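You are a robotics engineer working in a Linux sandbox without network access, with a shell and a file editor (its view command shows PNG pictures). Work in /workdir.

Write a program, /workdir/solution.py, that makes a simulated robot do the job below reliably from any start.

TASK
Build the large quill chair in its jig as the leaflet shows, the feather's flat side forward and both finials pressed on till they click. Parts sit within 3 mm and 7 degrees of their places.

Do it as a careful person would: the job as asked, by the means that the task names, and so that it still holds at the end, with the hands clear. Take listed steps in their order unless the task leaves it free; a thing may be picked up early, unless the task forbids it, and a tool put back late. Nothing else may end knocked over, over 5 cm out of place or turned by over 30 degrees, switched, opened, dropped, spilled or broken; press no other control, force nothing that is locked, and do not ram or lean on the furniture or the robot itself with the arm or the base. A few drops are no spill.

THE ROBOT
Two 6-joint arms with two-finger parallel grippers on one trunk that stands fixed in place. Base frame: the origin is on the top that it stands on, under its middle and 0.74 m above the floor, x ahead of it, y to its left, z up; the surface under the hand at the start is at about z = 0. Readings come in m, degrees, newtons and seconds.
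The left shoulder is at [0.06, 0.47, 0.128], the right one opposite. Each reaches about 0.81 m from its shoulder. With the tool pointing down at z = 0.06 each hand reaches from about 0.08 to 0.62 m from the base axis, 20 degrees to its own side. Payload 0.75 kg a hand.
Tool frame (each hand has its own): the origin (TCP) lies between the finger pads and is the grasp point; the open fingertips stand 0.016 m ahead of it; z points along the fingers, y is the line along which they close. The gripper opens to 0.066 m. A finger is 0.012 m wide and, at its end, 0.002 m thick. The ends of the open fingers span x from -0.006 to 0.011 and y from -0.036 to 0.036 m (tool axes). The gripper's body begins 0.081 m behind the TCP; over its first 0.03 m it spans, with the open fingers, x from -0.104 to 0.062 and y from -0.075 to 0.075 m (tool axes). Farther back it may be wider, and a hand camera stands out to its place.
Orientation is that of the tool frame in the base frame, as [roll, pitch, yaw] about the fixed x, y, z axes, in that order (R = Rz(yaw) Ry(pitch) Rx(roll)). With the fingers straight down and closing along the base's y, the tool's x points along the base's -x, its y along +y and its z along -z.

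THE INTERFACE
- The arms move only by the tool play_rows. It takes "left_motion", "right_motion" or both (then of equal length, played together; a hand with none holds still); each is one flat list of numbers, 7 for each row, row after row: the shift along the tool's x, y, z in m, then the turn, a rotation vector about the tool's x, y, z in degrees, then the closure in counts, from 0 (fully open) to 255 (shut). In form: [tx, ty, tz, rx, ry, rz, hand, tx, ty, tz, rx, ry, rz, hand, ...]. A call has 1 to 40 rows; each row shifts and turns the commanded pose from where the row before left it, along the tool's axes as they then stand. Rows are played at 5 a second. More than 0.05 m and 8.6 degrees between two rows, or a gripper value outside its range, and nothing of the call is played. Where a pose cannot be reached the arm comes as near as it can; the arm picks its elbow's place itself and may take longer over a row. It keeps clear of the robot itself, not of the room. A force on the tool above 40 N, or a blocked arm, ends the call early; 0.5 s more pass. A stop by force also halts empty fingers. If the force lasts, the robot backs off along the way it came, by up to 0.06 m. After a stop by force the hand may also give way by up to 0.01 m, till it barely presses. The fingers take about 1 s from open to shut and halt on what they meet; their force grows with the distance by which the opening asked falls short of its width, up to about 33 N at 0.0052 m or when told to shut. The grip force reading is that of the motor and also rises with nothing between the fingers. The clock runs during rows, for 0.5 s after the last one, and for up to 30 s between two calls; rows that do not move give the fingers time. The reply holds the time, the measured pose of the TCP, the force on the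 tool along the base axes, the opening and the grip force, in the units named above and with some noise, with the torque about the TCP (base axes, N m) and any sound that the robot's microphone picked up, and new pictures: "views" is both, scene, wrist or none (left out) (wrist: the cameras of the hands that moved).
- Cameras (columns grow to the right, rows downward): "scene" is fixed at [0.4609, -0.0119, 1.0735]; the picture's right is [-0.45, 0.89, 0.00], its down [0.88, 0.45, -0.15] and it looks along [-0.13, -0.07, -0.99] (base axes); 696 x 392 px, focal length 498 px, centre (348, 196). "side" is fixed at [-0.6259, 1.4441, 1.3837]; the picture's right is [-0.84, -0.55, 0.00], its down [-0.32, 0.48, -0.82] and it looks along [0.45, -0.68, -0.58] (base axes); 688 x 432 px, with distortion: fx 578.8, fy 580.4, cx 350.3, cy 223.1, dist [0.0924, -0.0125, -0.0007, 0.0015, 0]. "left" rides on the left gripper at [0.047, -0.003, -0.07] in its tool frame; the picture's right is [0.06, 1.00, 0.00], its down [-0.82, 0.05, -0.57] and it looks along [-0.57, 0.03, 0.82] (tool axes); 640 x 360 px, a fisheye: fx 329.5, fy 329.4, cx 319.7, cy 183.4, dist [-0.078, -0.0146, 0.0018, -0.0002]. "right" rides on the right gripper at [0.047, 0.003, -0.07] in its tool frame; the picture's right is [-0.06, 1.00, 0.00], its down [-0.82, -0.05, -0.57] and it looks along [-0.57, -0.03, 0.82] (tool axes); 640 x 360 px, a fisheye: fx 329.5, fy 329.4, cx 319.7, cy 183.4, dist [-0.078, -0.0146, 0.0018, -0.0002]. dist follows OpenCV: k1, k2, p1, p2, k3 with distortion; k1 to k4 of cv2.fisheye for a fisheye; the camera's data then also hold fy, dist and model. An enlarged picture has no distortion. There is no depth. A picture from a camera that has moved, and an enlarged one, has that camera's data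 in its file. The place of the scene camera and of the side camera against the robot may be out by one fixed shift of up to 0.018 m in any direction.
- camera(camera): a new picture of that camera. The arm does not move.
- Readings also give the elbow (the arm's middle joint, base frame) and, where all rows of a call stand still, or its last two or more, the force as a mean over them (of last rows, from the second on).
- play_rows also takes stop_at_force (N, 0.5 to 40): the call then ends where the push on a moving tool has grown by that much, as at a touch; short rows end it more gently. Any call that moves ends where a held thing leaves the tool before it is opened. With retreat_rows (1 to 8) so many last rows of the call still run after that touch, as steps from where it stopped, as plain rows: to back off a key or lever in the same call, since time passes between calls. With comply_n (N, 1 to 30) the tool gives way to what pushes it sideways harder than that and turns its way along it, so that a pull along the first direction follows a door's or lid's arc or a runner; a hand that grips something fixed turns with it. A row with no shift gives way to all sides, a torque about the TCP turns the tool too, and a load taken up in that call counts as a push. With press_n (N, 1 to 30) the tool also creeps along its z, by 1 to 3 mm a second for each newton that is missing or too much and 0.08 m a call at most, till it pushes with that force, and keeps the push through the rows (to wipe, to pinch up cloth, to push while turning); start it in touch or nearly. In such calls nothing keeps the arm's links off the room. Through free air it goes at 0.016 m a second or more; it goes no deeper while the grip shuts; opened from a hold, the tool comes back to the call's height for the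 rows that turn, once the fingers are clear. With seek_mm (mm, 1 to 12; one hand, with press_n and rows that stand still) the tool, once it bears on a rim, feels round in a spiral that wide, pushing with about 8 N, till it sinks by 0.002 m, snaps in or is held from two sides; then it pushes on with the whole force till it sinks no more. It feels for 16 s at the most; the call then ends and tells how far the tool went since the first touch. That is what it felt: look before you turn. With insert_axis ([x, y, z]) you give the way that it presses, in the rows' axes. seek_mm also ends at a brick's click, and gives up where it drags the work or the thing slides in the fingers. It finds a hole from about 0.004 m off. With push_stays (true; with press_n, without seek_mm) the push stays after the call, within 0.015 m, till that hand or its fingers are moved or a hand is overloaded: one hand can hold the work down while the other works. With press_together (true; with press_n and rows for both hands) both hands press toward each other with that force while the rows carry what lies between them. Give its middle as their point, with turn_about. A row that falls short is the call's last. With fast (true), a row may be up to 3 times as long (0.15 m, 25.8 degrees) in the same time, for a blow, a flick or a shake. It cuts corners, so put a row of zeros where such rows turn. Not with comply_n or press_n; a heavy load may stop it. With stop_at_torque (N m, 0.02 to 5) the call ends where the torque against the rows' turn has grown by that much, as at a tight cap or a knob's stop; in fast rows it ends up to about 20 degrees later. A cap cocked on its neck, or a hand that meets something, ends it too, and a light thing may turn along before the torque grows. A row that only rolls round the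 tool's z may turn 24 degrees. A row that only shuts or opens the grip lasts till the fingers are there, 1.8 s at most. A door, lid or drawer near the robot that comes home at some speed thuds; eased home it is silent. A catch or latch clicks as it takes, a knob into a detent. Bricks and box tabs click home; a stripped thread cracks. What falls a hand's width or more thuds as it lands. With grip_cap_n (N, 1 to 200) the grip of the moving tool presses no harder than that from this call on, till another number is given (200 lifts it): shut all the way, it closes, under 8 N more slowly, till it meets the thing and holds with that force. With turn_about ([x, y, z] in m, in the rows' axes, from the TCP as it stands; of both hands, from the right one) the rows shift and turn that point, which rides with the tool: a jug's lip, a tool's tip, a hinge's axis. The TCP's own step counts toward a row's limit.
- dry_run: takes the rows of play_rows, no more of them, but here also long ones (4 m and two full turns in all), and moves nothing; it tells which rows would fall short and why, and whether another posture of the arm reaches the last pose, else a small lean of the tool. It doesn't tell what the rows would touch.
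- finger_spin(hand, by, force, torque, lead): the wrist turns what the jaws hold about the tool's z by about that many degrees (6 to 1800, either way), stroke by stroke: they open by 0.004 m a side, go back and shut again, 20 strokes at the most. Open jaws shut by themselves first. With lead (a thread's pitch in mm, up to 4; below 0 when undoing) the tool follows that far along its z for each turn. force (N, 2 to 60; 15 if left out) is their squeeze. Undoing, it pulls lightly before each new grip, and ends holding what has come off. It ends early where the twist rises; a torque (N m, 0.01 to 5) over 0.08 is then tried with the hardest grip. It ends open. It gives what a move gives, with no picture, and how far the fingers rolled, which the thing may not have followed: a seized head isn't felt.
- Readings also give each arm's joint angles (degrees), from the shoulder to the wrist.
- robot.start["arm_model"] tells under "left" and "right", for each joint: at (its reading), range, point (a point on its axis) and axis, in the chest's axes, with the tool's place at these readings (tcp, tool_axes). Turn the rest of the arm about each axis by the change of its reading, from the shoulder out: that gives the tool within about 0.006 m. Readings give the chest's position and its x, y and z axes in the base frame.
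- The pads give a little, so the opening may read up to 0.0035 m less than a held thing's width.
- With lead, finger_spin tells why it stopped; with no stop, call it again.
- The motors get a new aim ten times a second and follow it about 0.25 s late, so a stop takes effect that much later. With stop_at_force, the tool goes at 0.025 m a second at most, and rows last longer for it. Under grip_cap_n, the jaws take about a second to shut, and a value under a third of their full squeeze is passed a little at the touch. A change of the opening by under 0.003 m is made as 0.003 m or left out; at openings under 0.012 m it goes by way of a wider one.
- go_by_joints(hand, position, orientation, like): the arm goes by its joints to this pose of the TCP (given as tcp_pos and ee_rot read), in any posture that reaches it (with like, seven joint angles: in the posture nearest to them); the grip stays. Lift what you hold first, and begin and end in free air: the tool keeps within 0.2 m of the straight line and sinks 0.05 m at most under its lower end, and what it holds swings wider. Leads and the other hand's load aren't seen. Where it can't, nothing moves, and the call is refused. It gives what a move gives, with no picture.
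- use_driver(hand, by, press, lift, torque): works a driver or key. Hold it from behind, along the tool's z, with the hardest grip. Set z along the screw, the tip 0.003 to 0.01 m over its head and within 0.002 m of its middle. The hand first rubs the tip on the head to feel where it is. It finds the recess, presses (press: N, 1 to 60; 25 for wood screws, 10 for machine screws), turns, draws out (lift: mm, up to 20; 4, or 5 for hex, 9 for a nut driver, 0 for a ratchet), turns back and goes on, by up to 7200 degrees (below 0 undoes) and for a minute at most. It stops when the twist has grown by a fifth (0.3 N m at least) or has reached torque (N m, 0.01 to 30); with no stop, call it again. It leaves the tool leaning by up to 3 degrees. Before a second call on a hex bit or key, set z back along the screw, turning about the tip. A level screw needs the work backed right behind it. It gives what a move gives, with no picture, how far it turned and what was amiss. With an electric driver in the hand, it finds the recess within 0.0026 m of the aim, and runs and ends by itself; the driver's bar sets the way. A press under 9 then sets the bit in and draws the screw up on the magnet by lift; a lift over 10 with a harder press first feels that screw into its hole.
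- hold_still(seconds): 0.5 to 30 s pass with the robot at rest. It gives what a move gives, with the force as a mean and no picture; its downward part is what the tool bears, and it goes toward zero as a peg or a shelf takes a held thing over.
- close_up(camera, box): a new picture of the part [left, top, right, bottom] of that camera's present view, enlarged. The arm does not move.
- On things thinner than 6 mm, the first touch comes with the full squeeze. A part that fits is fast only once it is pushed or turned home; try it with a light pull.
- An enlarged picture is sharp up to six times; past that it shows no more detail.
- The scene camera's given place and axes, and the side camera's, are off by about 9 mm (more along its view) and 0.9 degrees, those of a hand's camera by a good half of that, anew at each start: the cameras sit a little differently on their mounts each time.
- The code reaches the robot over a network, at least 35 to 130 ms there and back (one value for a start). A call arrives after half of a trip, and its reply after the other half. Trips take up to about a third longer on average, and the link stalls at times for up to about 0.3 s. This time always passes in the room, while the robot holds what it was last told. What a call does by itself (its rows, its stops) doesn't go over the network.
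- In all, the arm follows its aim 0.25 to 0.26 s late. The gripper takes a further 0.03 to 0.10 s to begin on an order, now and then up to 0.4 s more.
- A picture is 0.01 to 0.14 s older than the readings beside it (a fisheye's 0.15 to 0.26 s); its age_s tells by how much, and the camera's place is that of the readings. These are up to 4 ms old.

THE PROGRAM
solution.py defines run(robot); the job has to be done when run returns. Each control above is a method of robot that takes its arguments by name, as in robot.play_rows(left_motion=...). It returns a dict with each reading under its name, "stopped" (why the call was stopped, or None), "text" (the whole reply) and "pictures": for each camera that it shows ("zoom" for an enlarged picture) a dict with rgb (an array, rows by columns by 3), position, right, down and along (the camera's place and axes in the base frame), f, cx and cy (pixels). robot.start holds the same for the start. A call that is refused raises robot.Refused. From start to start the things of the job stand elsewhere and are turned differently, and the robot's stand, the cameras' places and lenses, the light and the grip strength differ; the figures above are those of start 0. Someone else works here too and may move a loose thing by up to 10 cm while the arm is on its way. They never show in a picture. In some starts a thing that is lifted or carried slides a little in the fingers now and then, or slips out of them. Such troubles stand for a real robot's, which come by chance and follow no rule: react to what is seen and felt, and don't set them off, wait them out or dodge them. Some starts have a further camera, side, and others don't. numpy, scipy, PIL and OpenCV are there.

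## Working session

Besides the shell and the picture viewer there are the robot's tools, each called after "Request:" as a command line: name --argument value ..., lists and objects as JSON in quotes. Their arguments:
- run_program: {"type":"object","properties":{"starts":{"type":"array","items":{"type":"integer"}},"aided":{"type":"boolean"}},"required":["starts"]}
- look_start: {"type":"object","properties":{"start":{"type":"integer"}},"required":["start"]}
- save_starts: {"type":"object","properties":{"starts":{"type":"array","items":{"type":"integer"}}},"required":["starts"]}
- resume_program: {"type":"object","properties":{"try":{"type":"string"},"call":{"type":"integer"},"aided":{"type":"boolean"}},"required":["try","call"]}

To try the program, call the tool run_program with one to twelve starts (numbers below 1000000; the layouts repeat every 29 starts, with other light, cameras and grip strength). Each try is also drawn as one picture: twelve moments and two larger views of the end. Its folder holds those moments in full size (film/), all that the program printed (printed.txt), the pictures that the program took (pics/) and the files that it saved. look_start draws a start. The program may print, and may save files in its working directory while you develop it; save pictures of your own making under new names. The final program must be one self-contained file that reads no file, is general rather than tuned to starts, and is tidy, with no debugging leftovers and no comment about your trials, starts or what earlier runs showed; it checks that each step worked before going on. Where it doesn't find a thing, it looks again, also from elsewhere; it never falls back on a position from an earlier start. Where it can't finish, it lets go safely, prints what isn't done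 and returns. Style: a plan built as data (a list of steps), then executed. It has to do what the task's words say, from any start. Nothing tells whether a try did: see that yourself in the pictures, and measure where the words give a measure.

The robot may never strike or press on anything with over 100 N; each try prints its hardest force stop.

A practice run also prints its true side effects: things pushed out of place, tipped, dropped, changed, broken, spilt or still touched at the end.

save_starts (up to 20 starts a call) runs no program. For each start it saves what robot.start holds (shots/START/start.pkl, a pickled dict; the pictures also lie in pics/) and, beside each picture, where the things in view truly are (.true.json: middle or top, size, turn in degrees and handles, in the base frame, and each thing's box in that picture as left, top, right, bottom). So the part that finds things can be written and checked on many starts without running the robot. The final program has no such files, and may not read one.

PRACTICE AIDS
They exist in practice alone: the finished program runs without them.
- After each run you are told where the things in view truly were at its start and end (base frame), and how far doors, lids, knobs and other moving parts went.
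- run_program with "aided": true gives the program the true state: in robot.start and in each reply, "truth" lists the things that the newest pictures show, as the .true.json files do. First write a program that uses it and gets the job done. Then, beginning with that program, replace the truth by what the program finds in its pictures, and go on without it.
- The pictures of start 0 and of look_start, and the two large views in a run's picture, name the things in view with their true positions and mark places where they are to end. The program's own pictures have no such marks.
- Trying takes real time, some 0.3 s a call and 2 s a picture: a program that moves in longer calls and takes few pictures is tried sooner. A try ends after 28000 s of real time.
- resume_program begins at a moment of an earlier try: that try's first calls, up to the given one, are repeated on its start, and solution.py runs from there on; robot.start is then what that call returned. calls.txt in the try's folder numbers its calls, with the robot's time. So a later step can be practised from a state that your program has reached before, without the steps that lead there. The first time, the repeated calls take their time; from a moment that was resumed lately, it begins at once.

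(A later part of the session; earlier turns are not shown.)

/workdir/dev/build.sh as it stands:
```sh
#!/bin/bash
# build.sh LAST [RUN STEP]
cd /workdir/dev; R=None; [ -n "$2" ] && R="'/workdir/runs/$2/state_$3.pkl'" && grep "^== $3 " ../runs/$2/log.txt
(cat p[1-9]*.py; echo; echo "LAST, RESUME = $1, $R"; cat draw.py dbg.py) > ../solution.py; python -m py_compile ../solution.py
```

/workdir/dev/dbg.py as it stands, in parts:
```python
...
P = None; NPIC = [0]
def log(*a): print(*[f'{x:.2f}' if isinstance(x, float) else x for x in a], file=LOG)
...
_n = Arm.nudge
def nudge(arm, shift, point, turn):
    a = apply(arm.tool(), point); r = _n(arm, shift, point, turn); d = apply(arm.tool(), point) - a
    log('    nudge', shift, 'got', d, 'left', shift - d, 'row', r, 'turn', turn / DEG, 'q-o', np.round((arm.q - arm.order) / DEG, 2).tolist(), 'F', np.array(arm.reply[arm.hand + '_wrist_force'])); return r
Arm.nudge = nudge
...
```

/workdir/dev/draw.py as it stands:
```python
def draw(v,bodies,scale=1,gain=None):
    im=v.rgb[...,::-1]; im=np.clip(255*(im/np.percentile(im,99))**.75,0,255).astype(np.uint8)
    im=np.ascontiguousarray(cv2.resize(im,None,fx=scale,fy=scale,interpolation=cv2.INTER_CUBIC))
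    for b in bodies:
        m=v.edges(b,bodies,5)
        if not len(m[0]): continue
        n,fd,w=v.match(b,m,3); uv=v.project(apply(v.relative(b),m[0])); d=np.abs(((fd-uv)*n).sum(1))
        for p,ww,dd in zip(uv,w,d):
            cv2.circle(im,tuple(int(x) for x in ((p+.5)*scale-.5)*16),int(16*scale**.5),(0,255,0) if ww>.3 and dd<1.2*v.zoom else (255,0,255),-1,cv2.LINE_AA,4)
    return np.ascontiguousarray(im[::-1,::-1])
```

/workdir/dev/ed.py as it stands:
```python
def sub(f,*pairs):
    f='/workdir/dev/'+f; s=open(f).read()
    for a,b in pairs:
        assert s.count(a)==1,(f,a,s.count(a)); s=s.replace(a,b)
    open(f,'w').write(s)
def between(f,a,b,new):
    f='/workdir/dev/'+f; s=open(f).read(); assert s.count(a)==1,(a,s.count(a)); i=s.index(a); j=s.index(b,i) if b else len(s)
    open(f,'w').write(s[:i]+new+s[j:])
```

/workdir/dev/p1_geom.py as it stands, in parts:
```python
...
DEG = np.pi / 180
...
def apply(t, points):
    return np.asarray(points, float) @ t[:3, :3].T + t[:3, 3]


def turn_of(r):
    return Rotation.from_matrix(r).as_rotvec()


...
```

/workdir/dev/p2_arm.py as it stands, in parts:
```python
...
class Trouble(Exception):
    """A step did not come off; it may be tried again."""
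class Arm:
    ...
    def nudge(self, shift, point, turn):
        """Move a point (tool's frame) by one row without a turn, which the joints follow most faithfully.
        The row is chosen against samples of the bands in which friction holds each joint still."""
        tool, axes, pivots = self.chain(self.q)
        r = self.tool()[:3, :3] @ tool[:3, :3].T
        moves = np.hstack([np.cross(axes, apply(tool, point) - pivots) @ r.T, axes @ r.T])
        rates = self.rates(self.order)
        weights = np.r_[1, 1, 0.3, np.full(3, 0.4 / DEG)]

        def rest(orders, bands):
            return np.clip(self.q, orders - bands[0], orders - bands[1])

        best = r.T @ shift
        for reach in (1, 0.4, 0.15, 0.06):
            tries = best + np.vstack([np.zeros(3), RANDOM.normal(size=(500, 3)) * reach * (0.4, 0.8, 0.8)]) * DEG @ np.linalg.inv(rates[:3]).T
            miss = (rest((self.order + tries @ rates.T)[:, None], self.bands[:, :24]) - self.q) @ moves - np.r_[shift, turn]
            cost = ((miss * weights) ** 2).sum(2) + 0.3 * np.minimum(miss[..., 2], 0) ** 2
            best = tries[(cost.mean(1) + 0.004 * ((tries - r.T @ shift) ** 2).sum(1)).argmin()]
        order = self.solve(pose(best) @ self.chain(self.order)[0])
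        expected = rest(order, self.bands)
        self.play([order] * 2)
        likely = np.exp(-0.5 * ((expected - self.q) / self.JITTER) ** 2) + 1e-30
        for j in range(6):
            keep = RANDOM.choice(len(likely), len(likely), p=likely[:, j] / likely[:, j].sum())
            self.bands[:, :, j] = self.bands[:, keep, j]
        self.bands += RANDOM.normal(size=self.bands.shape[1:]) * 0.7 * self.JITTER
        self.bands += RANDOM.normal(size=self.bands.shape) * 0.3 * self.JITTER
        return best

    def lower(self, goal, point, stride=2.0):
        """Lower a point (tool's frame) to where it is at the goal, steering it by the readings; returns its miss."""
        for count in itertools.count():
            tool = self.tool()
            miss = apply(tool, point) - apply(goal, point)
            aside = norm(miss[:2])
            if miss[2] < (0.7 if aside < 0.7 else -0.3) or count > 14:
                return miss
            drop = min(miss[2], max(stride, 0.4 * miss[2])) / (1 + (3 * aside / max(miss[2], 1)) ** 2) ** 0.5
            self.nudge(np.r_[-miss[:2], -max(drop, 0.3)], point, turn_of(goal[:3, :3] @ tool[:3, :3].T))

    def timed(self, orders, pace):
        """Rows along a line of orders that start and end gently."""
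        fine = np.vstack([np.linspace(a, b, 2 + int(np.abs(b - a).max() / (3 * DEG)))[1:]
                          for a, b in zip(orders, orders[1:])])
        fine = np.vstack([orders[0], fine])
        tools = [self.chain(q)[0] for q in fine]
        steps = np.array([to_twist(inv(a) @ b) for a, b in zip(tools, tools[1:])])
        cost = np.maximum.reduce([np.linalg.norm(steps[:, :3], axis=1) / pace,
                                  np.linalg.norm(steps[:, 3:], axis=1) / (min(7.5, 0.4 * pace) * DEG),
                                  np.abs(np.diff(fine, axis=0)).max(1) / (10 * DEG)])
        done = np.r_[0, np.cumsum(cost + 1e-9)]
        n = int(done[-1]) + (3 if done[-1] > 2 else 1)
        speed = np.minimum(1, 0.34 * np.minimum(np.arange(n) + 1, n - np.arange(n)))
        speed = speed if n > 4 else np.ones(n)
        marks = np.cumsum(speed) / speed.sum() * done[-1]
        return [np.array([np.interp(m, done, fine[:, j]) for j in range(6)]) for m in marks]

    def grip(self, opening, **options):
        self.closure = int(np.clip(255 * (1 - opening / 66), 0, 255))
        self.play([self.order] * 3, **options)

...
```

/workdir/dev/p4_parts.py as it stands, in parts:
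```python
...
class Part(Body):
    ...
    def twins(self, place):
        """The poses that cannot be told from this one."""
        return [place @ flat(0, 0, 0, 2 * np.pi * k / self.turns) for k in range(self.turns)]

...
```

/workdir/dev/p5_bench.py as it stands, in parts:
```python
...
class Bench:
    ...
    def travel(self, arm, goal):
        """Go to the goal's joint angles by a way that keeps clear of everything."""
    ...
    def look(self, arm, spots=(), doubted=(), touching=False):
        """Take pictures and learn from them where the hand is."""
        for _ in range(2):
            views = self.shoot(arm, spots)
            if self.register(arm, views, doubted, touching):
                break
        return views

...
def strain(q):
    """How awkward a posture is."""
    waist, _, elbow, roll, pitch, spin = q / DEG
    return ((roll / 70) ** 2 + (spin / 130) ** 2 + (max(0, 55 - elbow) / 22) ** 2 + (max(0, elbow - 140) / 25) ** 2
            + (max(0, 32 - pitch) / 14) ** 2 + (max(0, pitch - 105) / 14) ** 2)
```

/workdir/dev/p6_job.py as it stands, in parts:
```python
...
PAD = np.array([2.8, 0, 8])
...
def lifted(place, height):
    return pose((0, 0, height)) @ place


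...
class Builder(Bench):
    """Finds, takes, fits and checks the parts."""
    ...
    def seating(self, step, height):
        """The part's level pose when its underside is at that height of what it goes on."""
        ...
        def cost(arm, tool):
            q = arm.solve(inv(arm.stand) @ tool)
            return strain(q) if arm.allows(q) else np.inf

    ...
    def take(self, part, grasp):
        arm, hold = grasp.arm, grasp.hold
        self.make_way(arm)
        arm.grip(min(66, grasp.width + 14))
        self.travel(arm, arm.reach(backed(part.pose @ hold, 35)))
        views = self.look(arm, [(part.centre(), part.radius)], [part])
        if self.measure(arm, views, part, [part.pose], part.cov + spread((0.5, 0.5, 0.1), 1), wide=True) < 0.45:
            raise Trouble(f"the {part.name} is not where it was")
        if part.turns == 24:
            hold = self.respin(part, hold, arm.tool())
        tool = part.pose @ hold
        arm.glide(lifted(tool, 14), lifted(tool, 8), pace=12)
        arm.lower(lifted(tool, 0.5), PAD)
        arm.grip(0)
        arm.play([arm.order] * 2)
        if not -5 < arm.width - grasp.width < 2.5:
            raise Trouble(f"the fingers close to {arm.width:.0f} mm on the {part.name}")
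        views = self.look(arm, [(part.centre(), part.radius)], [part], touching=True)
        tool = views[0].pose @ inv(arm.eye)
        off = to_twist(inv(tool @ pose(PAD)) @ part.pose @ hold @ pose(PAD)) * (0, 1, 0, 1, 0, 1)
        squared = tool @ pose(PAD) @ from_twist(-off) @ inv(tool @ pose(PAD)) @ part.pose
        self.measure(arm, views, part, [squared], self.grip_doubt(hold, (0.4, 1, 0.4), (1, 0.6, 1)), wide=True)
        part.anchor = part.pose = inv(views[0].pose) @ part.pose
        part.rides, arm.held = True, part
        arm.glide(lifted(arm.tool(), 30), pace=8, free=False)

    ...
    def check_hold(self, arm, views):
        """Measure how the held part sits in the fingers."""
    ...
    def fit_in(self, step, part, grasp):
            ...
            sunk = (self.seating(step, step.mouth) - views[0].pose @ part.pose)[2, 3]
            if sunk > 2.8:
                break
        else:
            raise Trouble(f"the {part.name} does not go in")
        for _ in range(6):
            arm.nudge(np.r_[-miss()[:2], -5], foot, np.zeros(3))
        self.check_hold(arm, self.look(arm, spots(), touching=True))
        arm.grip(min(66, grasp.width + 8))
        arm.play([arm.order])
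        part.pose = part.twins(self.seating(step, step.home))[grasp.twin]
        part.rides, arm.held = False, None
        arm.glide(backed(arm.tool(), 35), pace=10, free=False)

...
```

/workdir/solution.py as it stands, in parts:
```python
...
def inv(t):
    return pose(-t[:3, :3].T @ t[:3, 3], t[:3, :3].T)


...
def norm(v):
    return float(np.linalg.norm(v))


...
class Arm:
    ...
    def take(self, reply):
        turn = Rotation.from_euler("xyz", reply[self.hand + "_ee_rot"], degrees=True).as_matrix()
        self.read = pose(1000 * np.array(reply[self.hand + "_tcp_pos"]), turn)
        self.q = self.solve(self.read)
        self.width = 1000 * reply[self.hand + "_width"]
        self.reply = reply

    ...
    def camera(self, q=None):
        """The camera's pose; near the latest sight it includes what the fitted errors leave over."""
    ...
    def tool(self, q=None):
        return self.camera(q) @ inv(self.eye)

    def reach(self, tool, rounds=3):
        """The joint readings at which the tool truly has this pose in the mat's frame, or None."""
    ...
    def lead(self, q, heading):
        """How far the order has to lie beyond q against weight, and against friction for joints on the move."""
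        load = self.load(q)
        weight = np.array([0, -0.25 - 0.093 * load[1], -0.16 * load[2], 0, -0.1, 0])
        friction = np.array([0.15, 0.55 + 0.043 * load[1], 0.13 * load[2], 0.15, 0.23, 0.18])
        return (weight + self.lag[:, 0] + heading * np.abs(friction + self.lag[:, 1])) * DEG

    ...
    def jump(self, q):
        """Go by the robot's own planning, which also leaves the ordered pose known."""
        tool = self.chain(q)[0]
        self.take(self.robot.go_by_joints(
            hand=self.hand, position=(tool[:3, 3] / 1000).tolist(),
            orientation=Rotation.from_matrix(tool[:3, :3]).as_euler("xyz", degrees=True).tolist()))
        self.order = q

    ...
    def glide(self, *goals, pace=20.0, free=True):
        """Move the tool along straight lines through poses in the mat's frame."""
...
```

```bash
cd /workdir; cat runs/021*/log.txt | cut -c1-200 | tail -n +120 | grep -B1 -A1 -E "lower|meas" | grep -v "^--" | cut -c1-170
```

```text
    nudge [-0.2 -0.  -2. ] got [-0.1 -0.   0.1] left [-0.1 -0.  -2.1] row [0.3 0.2 0.4] turn [ 0.  -0.  -0.1] q-o [-0.03, 1.48, 0.88, -0.02, -0.21, -0.19] F [ 1.5 -1.4 -1
    lower [0.1 0.  4.7]
    nudge [ -0.1  -0.  -11.2] got [ 0.3 -1.2 -6.9] left [-0.5  1.2 -4.3] row [ -1.7  -1.2 -10.8] turn [0. 0. 0.] q-o [0.18, 1.42, 0.32, -0.05, 0.12, -0.22] F [  9.5 -20.3
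  look#170 l ok T 483/550 d [-0.5 -1.   0.5] 
   meas check_hold leg 0.88/350 d [-0.3 -0.3  0.1 -0.3  0.1 -0. ] at [-62.2 -34.2  35.7] ax [0.1 0.3] yaw -74.9 v14
  look#173 l ok  406/600 d [-0.5 -1.3  0.6] jig:0.5 
   meas check_hold leg 0.89/347 d [-0.3 -0.3  0.1 -0.3  0.2 -0. ] at [-64.  -34.   44.2] ax [0.1 0. ] yaw -75.2 v15
    nudge [ 1.2  1.8 -1.9] got [-0.6  1.5  0.7] left [ 1.7  0.3 -2.6] row [0.5 0.6 0.9] turn [ 0.2 -0.   0.2] q-o [-0.23, 1.78, 0.65, 0.01, 0.14, -0.13] F [-1.   2.7 -4.6
    nudge [-0.3  0.3 -1.9] got [-0.   0.4  0.3] left [-0.3 -0.2 -2.2] row [-0.2  0.5  1.2] turn [0.1 0.  0.3] q-o [-0.16, 1.94, 0.34, 0.07, 0.08, -0.08] F [ 4.1 -8.1 -2.2
    lower [0.3 0.2 4.8]
    nudge [ -0.3  -0.2 -11.3] got [ 0.1 -0.1 -8.1] left [-0.4 -0.1 -3.2] row [-1.6 -0.2 -9.6] turn [0. 0. 0.] q-o [-0.0, 2.09, -0.19, 0.08, 0.36, -0.16] F [ 10.2 -21.2   
  look#191 l ok T 458/534 d [-0.9  0.1  0.1] 
   meas check_hold leg 0.81/346 d [-0.4 -0.3  1.3 -0.3 -1.   0. ] at [-62.6 -31.8  35.4] ax [-0.3  1.1] yaw -75.2 v16
  look#194 l ok  545/612 d [-0.9  0.2 -0.2] 
   meas check_hold leg 0.88/345 d [-0.3 -0.3  0.1 -0.3  0.2 -0. ] at [-64.5 -32.5  47.9] ax [ 0.3 -1.3] yaw -75.2 v17
    nudge [ 2.1 -0.8 -3.4] got [ 0.4 -1.   0.6] left [ 1.8  0.2 -3.9] row [-0.3 -1.5 -3.5] turn [-1.4 -0.3  0.2] q-o [-0.11, 1.84, 0.02, 0.03, 0.61, -0.06] F [ 0.6 -2.  -
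    nudge [ 0.   0.2 -2.3] got [0.  0.  0.3] left [-0.   0.2 -2.6] row [-0.3 -0.1  0.2] turn [-0.9 -0.2  0.2] q-o [-0.06, 1.76, 0.29, 0.02, 0.22, -0.08] F [ 0.6 -0.5 -2.6
    lower [ 0.  -0.2  6.2]
    nudge [ -0.    0.2 -12.7] got [-0.2  0.2 -9.3] left [ 0.2 -0.1 -3.4] row [ -1.3  -0.3 -10.3] turn [0. 0. 0.] q-o [0.09, 2.06, -0.49, -0.04, 0.8, -0.16] F [ 10.9 -22.4
  look#212 l ok T 486/551 d [-0.  -1.1  0.5] 
   meas check_hold leg 0.89/350 d [-0.4 -0.3  0.2 -0.3  0.2 -0. ] at [-62.3 -33.2  34.9] ax [ 0.3 -0.9] yaw -75.1 v18
  look#215 l ok  587/656 d [-0.3 -1.2  0.6] 
   meas check_hold leg 0.88/350 d [-0.4 -0.3  0.1 -0.3  0.3 -0. ] at [-62.5 -33.8  47.7] ax [-0.1  0.2] yaw -74.9 v19
    nudge [ 0.2  0.4 -3.9] got [-0.1  0.2 -4.3] left [0.3 0.2 0.4] row [-0.3  0.3 -3.5] turn [ 0.2  0.1 -0.2] q-o [-0.1, 1.62, 0.46, 0.17, -0.1, -0.43] F [  8.2 -19.    3
    nudge [ 0.1  0.2 -2. ] got [0.  0.  0.1] left [ 0.1  0.2 -2.1] row [-0.1  0.1  0.3] turn [ 0.2  0.1 -0.1] q-o [-0.07, 1.07, 1.25, 0.14, -0.43, -0.35] F [-1.9  4.7 -3.
    lower [-0.1 -0.2  3.4]
    nudge [ 0.1  0.2 -9.9] got [ 0.4 -0.1 -6.2] left [-0.3  0.3 -3.7] row [-0.7  0.7 -7.3] turn [0. 0. 0.] q-o [-0.04, 1.4, 0.47, 0.27, -0.1, -0.51] F [ 10.4 -21.    5.6]
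  look#233 l ok T 476/545 d [-0.4 -1.   0.2] 
   meas check_hold leg 0.89/355 d [-0.7 -0.2  0.1 -0.3  0.6 -0. ] at [-62.2 -33.3  34.8] ax [-0.2  0.1] yaw -74.9 v20
  look#236 l ok  530/594 d [-0.4 -1.2  0.3] 
   meas check_hold leg 0.88/354 d [-0.7 -0.3  0.2 -0.3  0.6 -0. ] at [-62.2 -32.4  45.2] ax [ 0.2 -0.1] yaw -75.0 v21
    nudge [-0.5 -1.1 -2.6] got [ 0.3 -1.1  1.8] left [-0.8 -0.  -4.4] row [ 0.8 -0.6 -2.4] turn [-0.1 -0.2 -0. ] q-o [-0.01, 1.18, 0.4, -0.1, 0.31, -0.22] F [-6.6 15.  -4
    nudge [ 0.2  0.2 -2.5] got [0.  0.  0.1] left [ 0.2  0.2 -2.6] row [ 0.1 -0.2 -0.5] turn [ 0. -0. -0.] q-o [0.07, 1.42, 0.25, -0.04, 0.21, -0.16] F [ 1.9 -2.3 -0.7]
    lower [-0.2 -0.2  6.5]
    nudge [  0.2   0.2 -13. ] got [  0.8   0.9 -10.4] left [-0.6 -0.7 -2.6] row [ -0.6   0.5 -11.2] turn [0. 0. 0.] q-o [0.18, 1.52, -0.1, 0.07, 0.44, -0.21] F [  7.8 -16
  look#254 l ok T 486/543 d [-0.6 -1.1  0.6] 
   meas check_hold leg 0.87/317 d [-1.  -0.2  0.1 -0.2  1.1 -0. ] at [-62.1 -32.4  33.9] ax [ 0.1 -0.3] yaw -74.9 v22
Traceback (most recent call last):
```

```bash
cd /workdir/dev; cat > exp7.py <<'E'
def fit_in(self, step, part, grasp):
    arm = grasp.arm
    def tool_at(height, above=0.0):
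        return lifted(part.twins(self.seating(step, height))[grasp.twin], above) @ inv(arm.eye @ part.pose)
    def spots():
        return [(self.seating(step, step.mouth)[:3, 3], 18 + np.abs(step.own).max())]
    def miss():
        return (arm.camera() @ part.pose)[:3, 3] - self.seating(step, step.mouth)[:3, 3]
    self.travel(arm, arm.reach(tool_at(step.mouth, 20)))
    self.check_hold(arm, self.look(arm, spots()))
    for off,opt in (((0,0),dict(press_n=3)),((0,0),dict(press_n=8,seek_mm=4)),((1.5,0),dict(press_n=3)),((3,0),dict(press_n=5,seek_mm=4)),((0,3),dict(press_n=5,seek_mm=4)),((0,-3),dict(press_n=5,seek_mm=4)),((0,-1.5),dict(press_n=3,comply_n=1)),((0,1.5),dict(press_n=3,comply_n=1))):
        arm.glide(tool_at(step.mouth, 16), tool_at(step.mouth, 10), pace=8)
        self.check_hold(arm, self.look(arm, spots()))
        foot = (arm.eye @ part.pose)[:3, 3]
        for k in range(5):
            m = miss() - np.r_[off, 4]
            if norm(m[:2]) < .5 and m[2] < 3: break
            _n(arm, -m, foot, np.zeros(3))
        log('TEST', off, opt, k, miss(), P.t)
        down = -arm.tool()[2, :3]
        arm.take(self.robot.play_rows(left_motion=[0,0,0,0,0,0,255]*(20 if 'seek_mm' not in opt else 5), insert_axis=down.tolist(), **opt))
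        log([l for l in arm.reply['text'].split('\n') if not l.startswith(('right','chest','left_j','left_e','left_t','left_g','left j'))], miss())
        self.check_hold(arm, self.look(arm, spots(), touching=True))
        up = -down * .006
        arm.take(self.robot.play_rows(left_motion=[*up.tolist(),0,0,0,255]*int((30-miss()[2])/6))); log('up', miss())
        arm.jump(arm.q + arm.lead(arm.q, 0)); log('jump', miss(), P.t)
    raise SystemExit
Builder.fit_in = fit_in
E
./build.sh 3 021_start0 0; cat exp7.py >> ../solution.py
```

```text
== 0 rear right leg call 37 t 89 cpu 43
```

Request:
resume_program --try "021_start0" --call 37

```text
start 0: the program ran to its end; ended at 223 s after 78 calls; force stops 0; side effects: qc leg0 is still touched; picture: runs/024_start0/film.png
truly, at the start (base frame, m): swan quill leg middle [0.455, 0.22, 0.054], turned -90.0 degrees; swan quill leg middle [0.455, 0.172, 0.054], turned -90.0 degrees; swan quill leg middle [0.455, 0.124, 0.054], turned -90.0 degrees; swan quill leg middle [0.455, 0.076, 0.054], turned -90.0 degrees; quill stretcher frame middle [0.35, 0.085, 0.023], turned -90.0 degrees; maple seat frame middle [0.339, 0.265, 0.022], turned -117.0 degrees; long quill post middle [0.465, -0.236, 0.08], turned -90.0 degrees; long quill post middle [0.465, -0.348, 0.08], turned -90.0 degrees; maple back rail middle [0.38, -0.25, 0.023], turned -90.0 degrees; feather splat middle [0.465, -0.289, 0.055], turned -90.0 degrees; arched crest rail middle [0.33, -0.25, 0.028], turned -90.0 degrees; drop-in seat pad middle [0.46, -0.448, 0.019], turned 165.0 degrees; brass finial middle [0.341, -0.378, 0.017], turned -106.0 degrees; brass finial middle [0.332, -0.466, 0.017], turned 129.0 degrees;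 weighted chair jig middle [0.325, -0.08, 0.023], turned -90.0 degrees; chair job board middle [0.36, -0.08, 0.014], turned -90.0 degrees
truly, at the end (base frame, m): swan quill leg middle [0.357, -0.107, 0.083], turned -118.0 degrees; swan quill leg middle [0.455, 0.172, 0.054], turned -90.0 degrees; swan quill leg middle [0.455, 0.124, 0.054], turned -90.0 degrees; swan quill leg middle [0.455, 0.076, 0.054], turned -90.0 degrees; quill stretcher frame middle [0.35, 0.085, 0.023], turned -90.0 degrees; maple seat frame middle [0.339, 0.265, 0.022], turned -117.0 degrees; long quill post middle [0.465, -0.236, 0.08], turned -90.0 degrees; long quill post middle [0.465, -0.348, 0.08], turned -90.0 degrees; maple back rail middle [0.38, -0.25, 0.023], turned -90.0 degrees; feather splat middle [0.465, -0.289, 0.055], turned -90.0 degrees; arched crest rail middle [0.33, -0.25, 0.028], turned -90.0 degrees; drop-in seat pad middle [0.46, -0.448, 0.019], turned 166.0 degrees; brass finial middle [0.341, -0.378, 0.017], turned -106.0 degrees; brass finial middle [0.332, -0.466, 0.017], turned 129.0 degrees; weighted chair jig middle [0.325, -0.08, 0.023], turned -90.0 degrees; chair job board middle [0.36, -0.08, 0.014], turned -90.0 degrees
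in fit_in
    arm.glide(tool_at(step.mouth, 16), tool_at(step.mouth, 10), pace=8)
    ~~~~~~~~~^^^^^^^^^^^^^^^^^^^^^^^^^^^^^^^^^^^^^^^^^^^^^^^^^^^^^^^^^^
  File "solution.py", line 410, in glide
    raise Trouble(f"the {self.hand} arm does not reach")
<run_path>.Trouble: the left arm does not reach
```

```bash
cd /workdir; ls runs | tail -2; grep -v -E "nudge|look" runs/024*/log.txt | cut -c1-500
```

```text
023_start0
024_start0
== 0 rear right leg call 37 t 0 cpu 0
 choose left [ 0.  0. 49.] head -30 lean 25 q [-34.  11. 112.   5.  32. -10.] -> head -60 lean 25 q [-64.  49.  45.   3.  61.  -7.] short 0.00 0s
    grip 23 width 23.20
   meas take leg 0.84/318 d [-0.   0.   0.1  0.2  0.1 -0. ] at [ 95.  300.   10.2] ax [ 0.  -0.2] yaw -30.0 v1
    lower [-0.  -0.4  1.6]
    grip 0 width 7.60
   meas take leg 0.86/283 d [-0.1  0.5  0.1  0.5  0.2  0. ] at [ 94.9 299.9  10.3] ax [-0.2 -0.9] yaw -29.7 v2
   meas check_hold leg 0.92/363 d [-0.1 -0.3  0.2 -0.3 -0.2  0. ] at [ -9.4 -34.5  54.3] ax [0.1 0.2] yaw -60.4 v3
   meas check_hold leg 0.91/364 d [-0.  -0.3  0.2 -0.3 -0.2  0. ] at [ -7.4 -32.8  42.5] ax [ 0.3 -0.1] yaw -59.9 v4
TEST (0, 0) {'press_n': 3} 4 [ 0.4 -0.   8.4] 139.00
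['t: 143.7', 'left_wrist_force: [9.5, -17.6, 9.4]', 'left_mean force: [9.48, -17.39, 5.52]', 'left_moment: [0.36, 0.22, -0.03]', 'left_width: 0.0076'] [ 1.8 -3.3 -3.6]
   meas check_hold leg 0.91/385 d [-0.3 -0.4  0.2 -0.4  0.1 -0. ] at [ -6.8 -36.5  36.3] ax [-0.2  0.9] yaw -60.1 v5
up [-0.3  0.4 18.9]
jump [-0.5  0.9 19.1] 147.20
   meas check_hold leg 0.91/368 d [-0.3 -0.4  0.2 -0.4  0.1 -0. ] at [ -7.5 -33.1  50.7] ax [-0.1  0.3] yaw -60.0 v6
TEST (0, 0) {'press_n': 8, 'seek_mm': 4} 2 [0.4 0.1 4.3] 153.00
['t: 171.2', 'left_wrist_force: [-8.7, 13.1, 8.2]', 'left_mean force: [1.23, -2.06, 10.75]', 'left_moment: [-0.14, -0.23, 0.0]', 'left_width: 0.0076', 'the left tool went since the first touch: [0.001, -0.0022, -0.0046]'] [ 4.4 -8.3 -5. ]
   meas check_hold leg 0.91/376 d [-4.3 -0.4  5.  -0.5  5.1 -0. ] at [ -5.9 -37.7  36.3] ax [ 0.8 -0.8] yaw -61.0 v7
up [3.2 7.2 2.8]
jump [2.9 7.7 2.6] 174.80
   meas check_hold leg 0.90/330 d [-0.1 -0.   0.1 -0.  -0.  -0. ] at [ -8.9 -32.9  44.3] ax [ 0.2 -0.1] yaw -59.8 v8
TEST (1.5, 0) {'press_n': 3} 4 [ 1.4 -1.   4.9] 184.00
['t: 188.6', 'left_wrist_force: [2.5, -4.9, 5.3]', 'left_mean force: [1.88, -4.02, 6.44]', 'left_moment: [0.03, -0.04, 0.01]', 'left_width: 0.0076'] [ 4.1 -6.7  0. ]
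   meas check_hold leg 0.90/388 d [-0.6  0.   0.1  0.1  0.7 -0. ] at [ -4.3 -39.6  36.5] ax [-0.   0.3] yaw -59.9 v9
up [1.1 0.3 8.7]
jump [1.1 0.1 9.6] 192.10
   meas check_hold leg 0.92/334 d [-0.6  0.   0.1  0.   0.7 -0. ] at [ -7.4 -32.4  44.4] ax [-0. -0.] yaw -59.5 v10
TEST (3, 0) {'press_n': 5, 'seek_mm': 4} 4 [ 3.4 -0.6  4.7] 201.20
['t: 219.2', 'left_wrist_force: [-6.6, 12.2, 3.6]', 'left_mean force: [0.9, -1.87, 8.36]', 'left_moment: [-0.45, -0.14, -0.03]', 'left_width: 0.0078', 'the left tool went since the first touch: [-0.0011, 0.0029, -0.0015]'] [ 3.9 -1.1 -1.4]
   meas check_hold leg 0.92/292 d [  7.8  -0.2   1.9  -0.3 -10.1  -0. ] at [ -0.4 -42.   37.3] ax [-5.2 10.7] yaw -59.9 v11
up [8.7 0.  3.4]
jump [8.7 0.2 4.1] 222.60
Traceback (most recent call last):
  File "solution.py", line 1696, in run
    for step in PLAN[int(RESUME.split('_')[-1][:-4]):]: b.build(step)
                                                        ~~~~~~~^^^^^^
  File "solution.py", line 1686, in build
    return _build(b, step)
  File "solution.py", line 1566, in build
    self.fit_in(step, part, grasp)
    ~~~~~~~~~~~^^^^^^^^^^^^^^^^^^^
  File "solution.py", line 1712, in fit_in
    arm.glide(tool_at(step.mouth, 16), tool_at(step.mouth, 10), pace=8)
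    ~~~~~~~~~^^^^^^^^^^^^^^^^^^^^^^^^^^^^^^^^^^^^^^^^^^^^^^^^^^^^^^^^^^
  File "solution.py", line 410, in glide
    raise Trouble(f"the {self.hand} arm does not reach")
<run_path>.Trouble: the left arm does not reach

end call 115 t 222.60 cpu 11.01
```

```bash
cd /workdir/dev; python - <<'E'
from ed import *
between('p2_arm.py','    def lower(self','    def timed(self','''    def lower(self, goal, point, aside, above):
        """Lower a point (tool's frame) to where it is at the goal, or at most so far aside of and above it."""
        for _ in range(8):
            tool = self.tool()
            miss = apply(tool, point) - apply(goal, point)
            if norm(miss[:2]) < aside and miss[2] < above:
                return True
            share = 1.0 if miss[2] < 5 and norm(miss[:2]) < 2 * aside else 0.6
            self.nudge(-miss * (1, 1, share), point, turn_of(goal[:3, :3] @ tool[:3, :3].T))
        return norm((apply(self.tool(), point) - apply(goal, point))[:2]) < 2 * aside

''')
sub('p2_arm.py',('np.r_[1, 1, 0.3, np.full','np.r_[1, 1, 0.45, np.full'),('''            cost = ((miss * weights) ** 2).sum(2) + 0.3 * np.minimum(miss[..., 2], 0) ** 2
            best = tries[(cost.mean(1) + 0.004''','''            best = tries[(((miss * weights) ** 2).sum(2).mean(1) + 0.004'''))
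sub('p6_job.py',('arm.lower(lifted(tool, 0.5), PAD)','arm.lower(lifted(tool, 0.5), PAD, 0.9, 1.0)'))
sub('p5_bench.py',('(max(0, 55 - elbow) / 22) ** 2','(max(0, 72 - elbow) / 22) ** 2'))
between('p6_job.py','        def miss():','        arm.grip(min(66, grasp.width + 8))','''        def sink(depth):
            """Push the part down in short steps, each aimed anew from a picture; returns the depth reached."""
            sight, stalls, deepest = np.eye(4), 0, -np.inf
            while stalls < 3:
                miss = (sight @ arm.camera() @ part.pose - self.seating(step, step.mouth))[:3, 3]
                drop = min(depth + miss[2] + 1, 4 + abs(miss[2]), 14) if not stalls else 3
                arm.nudge(np.r_[-miss[:2], -drop], (arm.eye @ part.pose)[:3, 3], np.zeros(3))
                views = self.look(arm, spots(), touching=True)
                self.check_hold(arm, views)
                sight = views[0].pose @ inv(arm.camera())
                miss = (views[0].pose @ part.pose - self.seating(step, step.mouth))[:3, 3]
                stalls = stalls + 1 if -miss[2] < deepest + 1.5 else 0
                deepest = max(deepest, -miss[2])
                if deepest > depth - 1.5 or deepest < 1.5 and norm(miss[:2]) > 2.6:
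                    break
            return deepest

        self.travel(arm, arm.reach(tool_at(step.mouth, 20)))
        self.check_hold(arm, self.look(arm, spots()))
        for attempt in range(5):
            arm.glide(tool_at(step.mouth, 17), tool_at(step.mouth, 11), pace=8, free=not attempt)
            self.check_hold(arm, self.look(arm, spots()))
            if arm.lower(tool_at(step.mouth, 3.5), (arm.eye @ part.pose)[:3, 3], 0.6, 3):
                if sink(step.mouth - step.home - grasp.short) > 3.5:
                    break
        else:
            raise Trouble(f"the {part.name} does not go in")
''')
sub('dbg.py',("log('    nudge', shift, 'got', d, 'left', shift - d, 'row', r, 'turn', turn / DEG, 'q-o', np.round((arm.q - arm.order) / DEG, 2).tolist(), 'F', np.array(arm.reply[arm.hand + '_wrist_force']))","log('    nudge', shift, 'left', shift - d, 'row', r, 'Fz', arm.reply[arm.hand + '_wrist_force'][2])"))
E
./build.sh 3
```

```text
(no output)
```

Request:
run_program --starts '[1]'

```text
start 1: the program ran to its end; ended at 435 s after 327 calls; force stops 0; side effects: none; picture: runs/025_start1/film.png
truly, at the start (base frame, m): swan quill leg middle [0.455, 0.17, 0.054], turned -90.0 degrees; swan quill leg middle [0.455, 0.122, 0.054], turned -90.0 degrees; swan quill leg middle [0.455, 0.074, 0.054], turned -90.0 degrees; swan quill leg middle [0.455, 0.026, 0.054], turned -90.0 degrees; quill stretcher frame middle [0.35, 0.035, 0.023], turned -90.0 degrees; maple seat frame middle [0.28, 0.208, 0.021], turned -110.0 degrees; long quill post middle [0.465, -0.286, 0.08], turned -90.0 degrees; long quill post middle [0.465, -0.398, 0.08], turned -90.0 degrees; maple back rail middle [0.38, -0.3, 0.023], turned -90.0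 degrees; feather splat middle [0.465, -0.339, 0.055], turned -90.0 degrees; arched crest rail middle [0.508, -0.279, 0.02], turned 96.0 degrees; drop-in seat pad middle [0.313, -0.437, 0.019], turned -131.0 degrees; brass finial middle [0.373, -0.528, 0.017], turned 74.0 degrees; brass finial middle [0.43, -0.447, 0.017], turned -21.0 degrees; weighted chair jig middle [0.325, -0.13, 0.023], turned -90.0 degrees; chair job board middle [0.36, -0.13, 0.014], turned -90.0 degrees
truly, at the end (base frame, m): swan quill leg middle [0.354, -0.166, 0.062], turned -9.0 degrees; swan quill leg middle [0.3, -0.166, 0.062], turned -151.0 degrees; swan quill leg middle [0.354, -0.102, 0.062], turned -111.0 degrees; swan quill leg middle [0.3, -0.101, 0.062], turned -75.0 degrees; quill stretcher frame middle [0.35, 0.035, 0.023], turned -90.0 degrees; maple seat frame middle [0.28, 0.208, 0.021], turned -110.0 degrees; long quill post middle [0.465, -0.286, 0.08], turned -90.0 degrees; long quill post middle [0.465, -0.398, 0.08], turned -90.0 degrees; maple back rail middle [0.38, -0.3, 0.023], turned -90.0 degrees; feather splat middle [0.465, -0.339, 0.055], turned -90.0 degrees; arched crest rail middle [0.508, -0.279, 0.02], turned 96.0 degrees; drop-in seat pad middle [0.313, -0.437, 0.019], turned -131.0 degrees; brass finial middle [0.372, -0.527, 0.017], turned 135.0 degrees; brass finial middle [0.431, -0.447, 0.017], turned -21.0 degrees; weighted chair jig middle [0.327, -0.134, 0.023], turned -91.0 degrees; chair job board middle [0.36, -0.13, 0.014], turned -90.0 degrees
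```

```bash
cd /workdir; grep -v -E "look.* ok" runs/025*/log.txt | cut -c1-150 | sed -E 's/ +/ /g' | head -130
```

```text
== 0 rear right leg call 37 t 84 cpu 56
 choose left [ 0. 0. 49.] head -135 lean 45 q [-23. 42. 68. -41. 90. 119.] -> head -60 lean 45 q [-68. 49. 53. 11. 34. -15.] short 0.00 0s
 grip 23 width 23.30
 meas take leg 0.87/330 d [ 0.1 -0. 0.2 0. -0.2 0. ] at [ 95. 299.9 10.2] ax [0.2 0.2] yaw -135.0 v1
 nudge [ 0.4 -1.2 -3.1] left [-0.1 -0.9 -1. ] row [ 0.1 -1. -3.4] Fz 3.60
 nudge [-0.1 -0.9 -3.1] left [ 0.3 -0.7 0.5] row [ 0.4 -1.4 -2.5] Fz 2.50
 lower True
 grip 0 width 7.70
 meas take leg 0.84/296 d [ 0.2 -1.2 -0.1 -1.4 0. 0. ] at [ 94.9 299.7 10.2] ax [ 1.6 -1.2] yaw -135.0 v2
 meas check_hold leg 0.83/320 d [-0.4 0.5 -0.1 0.6 0.3 0. ] at [ -9.5 -32.7 55.1] ax [ 0. -0.4] yaw -60.1 v3
 meas check_hold leg 0.85/333 d [-0.4 0.7 -0.1 0.9 0.2 0. ] at [ -8. -31.2 44.1] ax [ 0.1 -0.4] yaw -59.7 v4
 nudge [ 1.1 -1.5 -3. ] left [ 0.8 -0.9 -1.5] row [ 0.3 -0.7 -3.4] Fz 4.50
 nudge [ 0.8 -0.9 -2.1] left [ 0.4 -0.6 0.9] row [ 0.6 -0.3 -2.7] Fz 4.50
 nudge [ 0.4 -0.6 -0.5] left [ 0.8 -1.2 3.5] row [ 0.3 0.1 -0.4] Fz 1.10
 nudge [ 0.8 -1.2 2.1] left [ 0.7 -1.2 2.3] row [-0.3 -0.3 -1. ] Fz 2.30
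 nudge [ 0.7 -1.2 2.2] left [ 0.6 -0.7 2.1] row [-0. 0.1 -0.4] Fz 3.50
 nudge [ 0.6 -0.7 3.6] left [ 0.5 -0.6 4.1] row [0.3 0.2 0.8] Fz 3.20
 nudge [ 0.5 -0.6 4.1] left [ 0.5 -0.9 4.4] row [-0.1 -0.2 -0. ] Fz 0.20
 nudge [ 0.5 -0.9 4.4] left [ 0.5 -0.9 4.5] row [-0.1 0.1 0.7] Fz 1.90
 lower True
 nudge [ 0.5 -0.9 -5. ] left [ 0.7 -0.1 -4.6] row [ 0.7 -1.2 -6.4] Fz 5.30
 meas check_hold leg 0.82/378 d [-2.1 1. 0.1 1.2 1.9 0. ] at [ -8.2 -31. 34.6] ax [ 0.7 -2.1] yaw -59.7 v5
 nudge [ 0.3 -1.3 -5.3] left [-0.5 0.6 -5.2] row [ 0.4 -0.7 -5.1] Fz 6.90
 meas check_hold leg 0.84/393 d [-2.8 1.2 0.2 1.5 3.1 0.1] at [ -7.7 -32.2 34.7] ax [ 0.8 -2.8] yaw -59.7 v6
 nudge [-0.1 -0.1 -3. ] left [-0.2 0.4 -2.9] row [-0.4 -0.4 -0.6] Fz 7.80
 meas check_hold leg 0.85/399 d [-0.6 0. 0. 0.1 0.8 -0. ] at [ -7.9 -32.2 34.7] ax [ 1.1 -3.4] yaw -59.7 v7
 nudge [ 0.1 -0.3 -3. ] left [-0.1 0. -2.7] row [ 0.1 -0.2 -1.7] Fz 7.70
 meas check_hold leg 0.86/398 d [-2.6 0. 0. 0.1 3.5 -0. ] at [ -8.6 -30.9 34.7] ax [ 2.3 -5.6] yaw -59.7 v8
 meas check_hold leg 0.86/372 d [ 1.6 -0.1 -0. -0. -1.9 0. ] at [ -6.1 -33.2 44. ] ax [-0.5 1.3] yaw -59.5 v9
 nudge [-0.9 -0.2 -4.6] left [-0.7 0.2 -2.8] row [-0.5 1.2 -3.2] Fz 4.80
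 nudge [-0.7 0.2 -2.8] left [-0.8 -0.4 1. ] row [ 0.1 -1.9 -0.2] Fz 0.50
 nudge [-0.8 -0.4 1. ] left [-0.9 -0.4 1. ] row [-0.6 0.5 0.9] Fz 1.00
 nudge [-0.9 -0.4 1. ] left [-0.8 -0.4 1.2] row [-0.6 -0.3 -0. ] Fz 0.00
 nudge [-0.8 -0.4 1.2] left [1.1 0.3 1.4] row [-1.1 -0.4 -0.2] Fz 1.30
 nudge [1.1 0.3 1.4] left [1.5 0.3 1.6] row [ 2.6 1.3 -0.2] Fz 0.90
 nudge [1.5 0.3 0.9] left [ 0.3 -0.6 1.3] row [1.4 0.5 1.5] Fz -0.50
 nudge [ 0.3 -0.6 1.9] left [ 0.3 -0.7 2. ] row [-0.5 -0.3 -2.6] Fz 2.20
 lower True
 nudge [ 0.3 -0.7 -5.5] left [-0.3 0.3 -4. ] row [ 0.7 -1.5 -6.5] Fz 4.60
 meas check_hold leg 0.87/403 d [ 1.6 -0.1 0. -0. -1.8 0. ] at [ -6.7 -33.5 35.8] ax [-0.4 1.1] yaw -59.8 v10
 nudge [-1. 1. -4.] left [-1.1 1.4 -4.1] row [ 0.3 -1.1 -0.7] Fz 4.80
 meas check_hold leg 0.86/410 d [ 1.3 -0. 0. -0. -1.5 0. ] at [ -6.7 -33.6 35.9] ax [-0.3 1. ] yaw -59.8 v11
 nudge [-1. 1.1 -3. ] left [-1.1 1.9 -3.1] row [ 0.4 -0.3 -1.1] Fz 6.30
 meas check_hold leg 0.87/405 d [ 0.8 -0. -0. 0. -0.7 0. ] at [ -6.6 -33.9 36. ] ax [-0. 0.3] yaw -59.8 v12
 nudge [-1.1 1.3 -3. ] left [-0.6 0.2 -2. ] row [-2.6 0.5 8.9] Fz -0.50
 meas check_hold leg 0.88/404 d [ 0.7 -0. 0. -0. -0.6 0. ] at [ -7. -32.3 34.8] ax [ 0.3 -0.2] yaw -59.6 v13
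 meas check_hold leg 0.87/342 d [ 0.7 -0. 0. 0. -0.6 0. ] at [ -7.2 -33.6 46.6] ax [ 0.4 -0.1] yaw -59.6 v14
 nudge [ 0.3 0.1 -4.6] left [ 0.1 0.2 -2.3] row [-0.7 -0.2 -3. ] Fz 4.20
 nudge [ 0.1 0.2 -3.2] left [ 0.2 0. -0.7] row [ 0.2 0.6 -2. ] Fz 4.40
 lower True
 nudge [ 0.2 0. -10.3] left [-0.3 0.4 -3.4] row [ -0.1 -0. -10.7] Fz 7.60
 meas check_hold leg 0.85/408 d [-0.1 -0. 0. -0. 0.4 -0. ] at [ -7.2 -33.3 35.3] ax [ 0.7 -0.7] yaw -59.6 v15
 nudge [-0.4 0.7 -4.5] left [-0.7 1.7 -4.2] row [-0.5 0.7 -3.1] Fz 8.50
 meas check_hold leg 0.88/410 d [-1.3 0.1 0.1 0.1 1.9 -0. ] at [ -7.4 -33.1 35.2] ax [ 1.1 -1.7] yaw -59.8 v16
 nudge [-0.2 0.5 -3. ] left [ 0.1 0.3 -2.7] row [ 0.3 -0.8 -0.2] Fz 6.10
 meas check_hold leg 0.88/410 d [-1.5 0.1 0.2 0.1 2. -0. ] at [ -7.6 -32.7 34.7] ax [ 1.2 -1.7] yaw -59.8 v17
 nudge [ 0.1 -0. -3. ] left [ 0.1 -0.3 -2.7] row [ 0.1 -0. -1.1] Fz 8.10
 meas check_hold leg 0.86/365 d [-1.7 0.1 0.2 0.1 2.3 -0. ] at [ -7.8 -32.3 34.3] ax [ 1.3 -2.1] yaw -59.8 v18
 meas check_hold leg 0.86/365 d [-1.4 -0. 0.2 -0.1 1.9 -0. ] at [ -6.7 -33.5 46.8] ax [0.3 0.2] yaw -59.8 v19
 nudge [ 0. 0.2 -4.5] left [ 0.1 -0.4 -2.3] row [ 0. 0.5 -2.7] Fz 4.20
 nudge [ 0.1 -0.4 -3.2] left [ 0.6 -1. 1.9] row [ 0.7 -1. -3. ] Fz 4.50
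 nudge [ 0.6 -1. -0.2] left [ 0.3 -0.7 1. ] row [-0.2 0.1 -1.9] Fz 4.20
 nudge [ 0.3 -0.7 1. ] left [ 0.3 -0.7 1.2] row [ 0.1 -0. 0.2] Fz 3.10
 nudge [ 0.3 -0.7 1.2] left [ 0.3 -0.7 1.5] row [0.4 0.1 0.3] Fz 3.10
 nudge [ 0.3 -0.7 1.5] left [ 0.3 -0.8 1.6] row [-0.3 -0.1 1. ] Fz 1.40
 nudge [ 0.3 -0.8 1.6] left [ 0.3 -0.9 1.9] row [-0.2 -0.1 0.3] Fz 1.10
 nudge [ 0.3 -0.9 1.9] left [ 0.2 -1. 2. ] row [ 0.1 0.1 -0.3] Fz 0.80
 lower True
 nudge [ 0.2 -1. -5.5] left [-0.1 0.5 -3.1] row [ 0.4 -1.4 -6.9] Fz 5.80
 meas check_hold leg 0.87/414 d [-2.9 -0.1 0.3 -0.2 3.7 -0. ] at [ -7.3 -32.5 35.2] ax [ 1.3 -1.5] yaw -59.8 v20
 nudge [-0.1 -0.3 -4.7] left [ 0.3 -0.1 1.4] row [ 0.5 -0.4 -3.7] Fz 4.80
 meas check_hold leg 0.83/349 d [-0.8 -0.1 -0.9 -0.1 1.1 -0. ] at [ -8.1 -32. 27.6] ax [ 2. -2.6] yaw -59.9 v21
 nudge [ 0.6 -0.8 -10.8] left [-0.5 0.8 -4.7] row [ 0.3 -2.2 -9.7] Fz 7.00
 meas check_hold leg 0.83/321 d [-2.4 0. -0.8 -0.1 2.5 0. ] at [ -8.1 -31.9 21.5] ax [ 2.5 -3.6] yaw -60.0 v22
 nudge [ 0.6 -1.1 -4.6] left [ 0.1 0.3 -3.6] row [ 0.3 0.1 -4.2] Fz 7.80
 meas check_hold leg 0.83/315 d [-2.6 0.1 -0.7 0. 2.7 0. ] at [ -7.2 -33.5 20.3] ax [ 2.3 -3.5] yaw -60.1 v23
 nudge [-0.5 0.3 -3. ] left [-0.7 0.4 -2.4] row [-0.1 -0.7 0.2] Fz 6.90
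 meas check_hold leg 0.84/312 d [ 0.1 -0. -0. -0. -0. 0. ] at [ -7.2 -33.8 19.8] ax [ 2.3 -3.4] yaw -60.0 v24
 nudge [-0.4 0.4 -3. ] left [-0.7 0.9 -2.6] row [ 0.4 -0.3 -0.6] Fz 8.20
 meas check_hold leg 0.85/306 d [ 0.1 -0. -0. -0. 0. 0. ] at [ -7. -34.5 19.2] ax [ 2.3 -3.4] yaw -60.0 v25
 grip 17 width 16.70
 meas check_fit leg 0.83/342 d [ 0.2 0.2 0.3 -0. 1.2 0. ] at [ -7.4 -33.7 18.6] ax [ 0.6 -1.1] yaw -60.5 v26
== 1 front right leg call 150 t 235 cpu 83
 choose left [ 0. 0. 49.] head -15 lean 40 q [-51. 21. 102. 47. 32. -73.] -> head -75 lean 40 q [-69. 48. 53. -5. 39. 8.] short 0.00 0s
 grip 23 width 22.90
 meas take leg 0.89/325 d [ 0.2 0.1 -0. 0.3 -0.2 0. ] at [ 95.1 252. 10.1] ax [-0.1 -0.1] yaw -15.0 v27
 nudge [ 0.4 1.2 -5. ] left [ 0.4 1.2 -0.8] row [ 2.7 -2.3 0.5] Fz 0.90
 nudge [ 0.4 1.2 -4.2] left [-1.2 1.6 -1.9] row [ 1.6 -0.6 -2.1] Fz 1.60
 nudge [-1.2 1.6 -1.1] left [ 0.3 -0.4 0.2] row [-2.3 1.1 7.9] Fz -6.10
 lower True
 grip 0 width 7.70
 meas take leg 0.77/313 d [ 0.3 -0.4 0.2 -0.4 0.2 0. ] at [ 95.6 252.4 10.4] ax [-0. -0.6] yaw -14.2 v28
 meas check_hold leg 0.84/327 d [-0.1 -0. -0. 0. -0.1 -0. ] at [-58.9 -36.4 57.5] ax [0.1 0.2] yaw -75.1 v29
 meas check_hold leg 0.87/327 d [-0.1 -0. -0. -0. -0.1 -0. ] at [-59.8 -35.1 45.6] ax [ 0.3 -0.1] yaw -75.2 v30
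 nudge [ 0.4 -1.1 -3.6] left [ 0.6 -1. 1.1] row [ 0.6 -1. -3.7] Fz 2.00
 nudge [ 0.6 -1. -1.4] left [ 0.2 -0.9 2.7] row [-0.1 -0.3 -2.6] Fz 1.40
 nudge [ 0.2 -0.9 2.7] left [ 0.1 -0.7 2.8] row [ 0.3 -0.2 -0.7] Fz 1.70
 nudge [ 0.1 -0.7 2.8] left [-0.5 1.7 -4.1] row [ 1.2 -2.9 8.9] Fz -2.40
 nudge [-0.5 1.7 -2.4] left [ 0.2 0.4 -2. ] row [-0.5 1.7 5.2] Fz -1.30
 nudge [ 0.2 0.4 -3.7] left [-0.2 0.6 -1. ] row [-0.4 0.8 -6.3] Fz 0.10
 nudge [-0.2 0.6 -1. ] left [ 0.4 -0.4 -2.3] row [ 0.1 -0.6 2.7] Fz -3.10
 lower True
 nudge [ 0.4 -0.4 -9.8] left [-0.8 0.8 -3.8] row [ -1.3 0.7 -12.9] Fz 7.00
 meas check_hold leg 0.90/366 d [-0.4 -0.1 0.1 -0. 0.3 0. ] at [-58.9 -36.8 35.8] ax [ 0.5 -0.6] yaw -75.1 v31
 nudge [-1.5 1.7 -4.2] left [-1.1 1.6 -3.8] row [-1.3 0.9 2.8] Fz 4.90
 meas check_hold leg 0.90/366 d [-0.5 -0. 0.1 -0. 0.4 0. ] at [-59.2 -36.6 35.4] ax [ 0.5 -0.6] yaw -75.1 v32
 nudge [-1.2 1.6 -3. ] left [ 0.1 -0.4 -0.5] row [-0.5 0.7 1.1] Fz 1.60
 meas check_hold leg 0.91/334 d [-1.4 -0.1 -0. -0.1 1.7 0. ] at [-60.4 -34.5 33.8] ax [ 0.9 -2.1] yaw -75.1 v33
 nudge [ 0.1 -0.6 -6.2] left [ 0. -0.6 -0. ] row [ -0.2 -0.1 -11.5] Fz 3.20
 meas check_hold leg 0.89/323 d [-1.2 -0. -0. -0. 1.5 0. ] at [-60.6 -34. 26.8] ax [ 0.8 -1.9] yaw -75.1 v34
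 nudge [ 0.2 -1.1 -9.7] left [ 0. -0.3 -1. ] row [ 0.2 -0.3 -15.4] Fz 8.80
 meas check_hold leg 0.84/339 d [-0.5 -0. 0.1 0. 0.4 0. ] at [-60.2 -35.3 18. ] ax [ 0.3 -0.3] yaw -75.1 v35
 grip 17 width 16.70
 meas check_fit leg 0.92/327 d [ 0.2 0. 0.3 -0. -0.2 -0. ] at [-60.3 -35.3 18.4] ax [-0. 0.2] yaw -75.5 v36
== 2 rear left leg call 196 t 288 cpu 91
 choose left [ 0. 0. 49.] head -45 lean 30 q [-47. 27. 89. 3. 34. -5.] -> head -60 lean 30 q [-64. 44. 56. 3. 50. -6.] short 0.00 0s
 grip 23 width 22.90
 meas take leg 0.91/323 d [ 0.1 -0.1 0. -0. 0.1 -0. ] at [ 95.1 203.9 10.1] ax [-0.1 -0.1] yaw -45.0 v37
 nudge [ 0.1 0.7 -4.8] left [0.6 0.4 0.3] row [ 1.6 -1.7 -1.3] Fz 0.80
 nudge [ 0.6 0.4 -2.9] left [ 0.3 0.5 -0.2] row [ 0.7 -0.2 -2.2] Fz 1.20
 lower True
 grip 0 width 7.70
 meas take leg 0.89/288 d [0.3 0.3 0.1 0.3 0. 0. ] at [ 95.3 203.7 10.2] ax [-0.2 -0.3] yaw -44.6 v38
 meas check_hold leg 0.90/294 d [-0.2 -0.2 0.1 -0.2 -0. 0. ] at [-6.8 28. 54.7] ax [ 0.3 -0.2] yaw -60.3 v39
 meas check_hold leg 0.89/295 d [-0.2 -0.2 0.1 -0.2 0.1 -0. ] at [-6. 28. 45.1] ax [ 0.3 -0.2] yaw -60.3 v40
 nudge [ 1. -0.4 -3.2] left [ 0.1 1. -3.3] row [-0.2 -0.5 -3.8] Fz 4.90
 nudge [ 0.1 1. -3.3] left [ 0.2 0.5 -1.1] row [ 1. -0.8 0.1] Fz 0.60
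 nudge [ 0.2 0.5 -3.3] left [0.7 0.2 0.8] row [ 0.3 -0.6 -1.8] Fz -0.90
 nudge [0.7 0.2 0.8] left [0.7 0.3 0.8] row [0.5 0.8 0.7] Fz -0.20
 nudge [0.7 0.3 0.8] left [-0.3 0. 0.9] row [0.4 0.7 0.6] Fz 0.00
```

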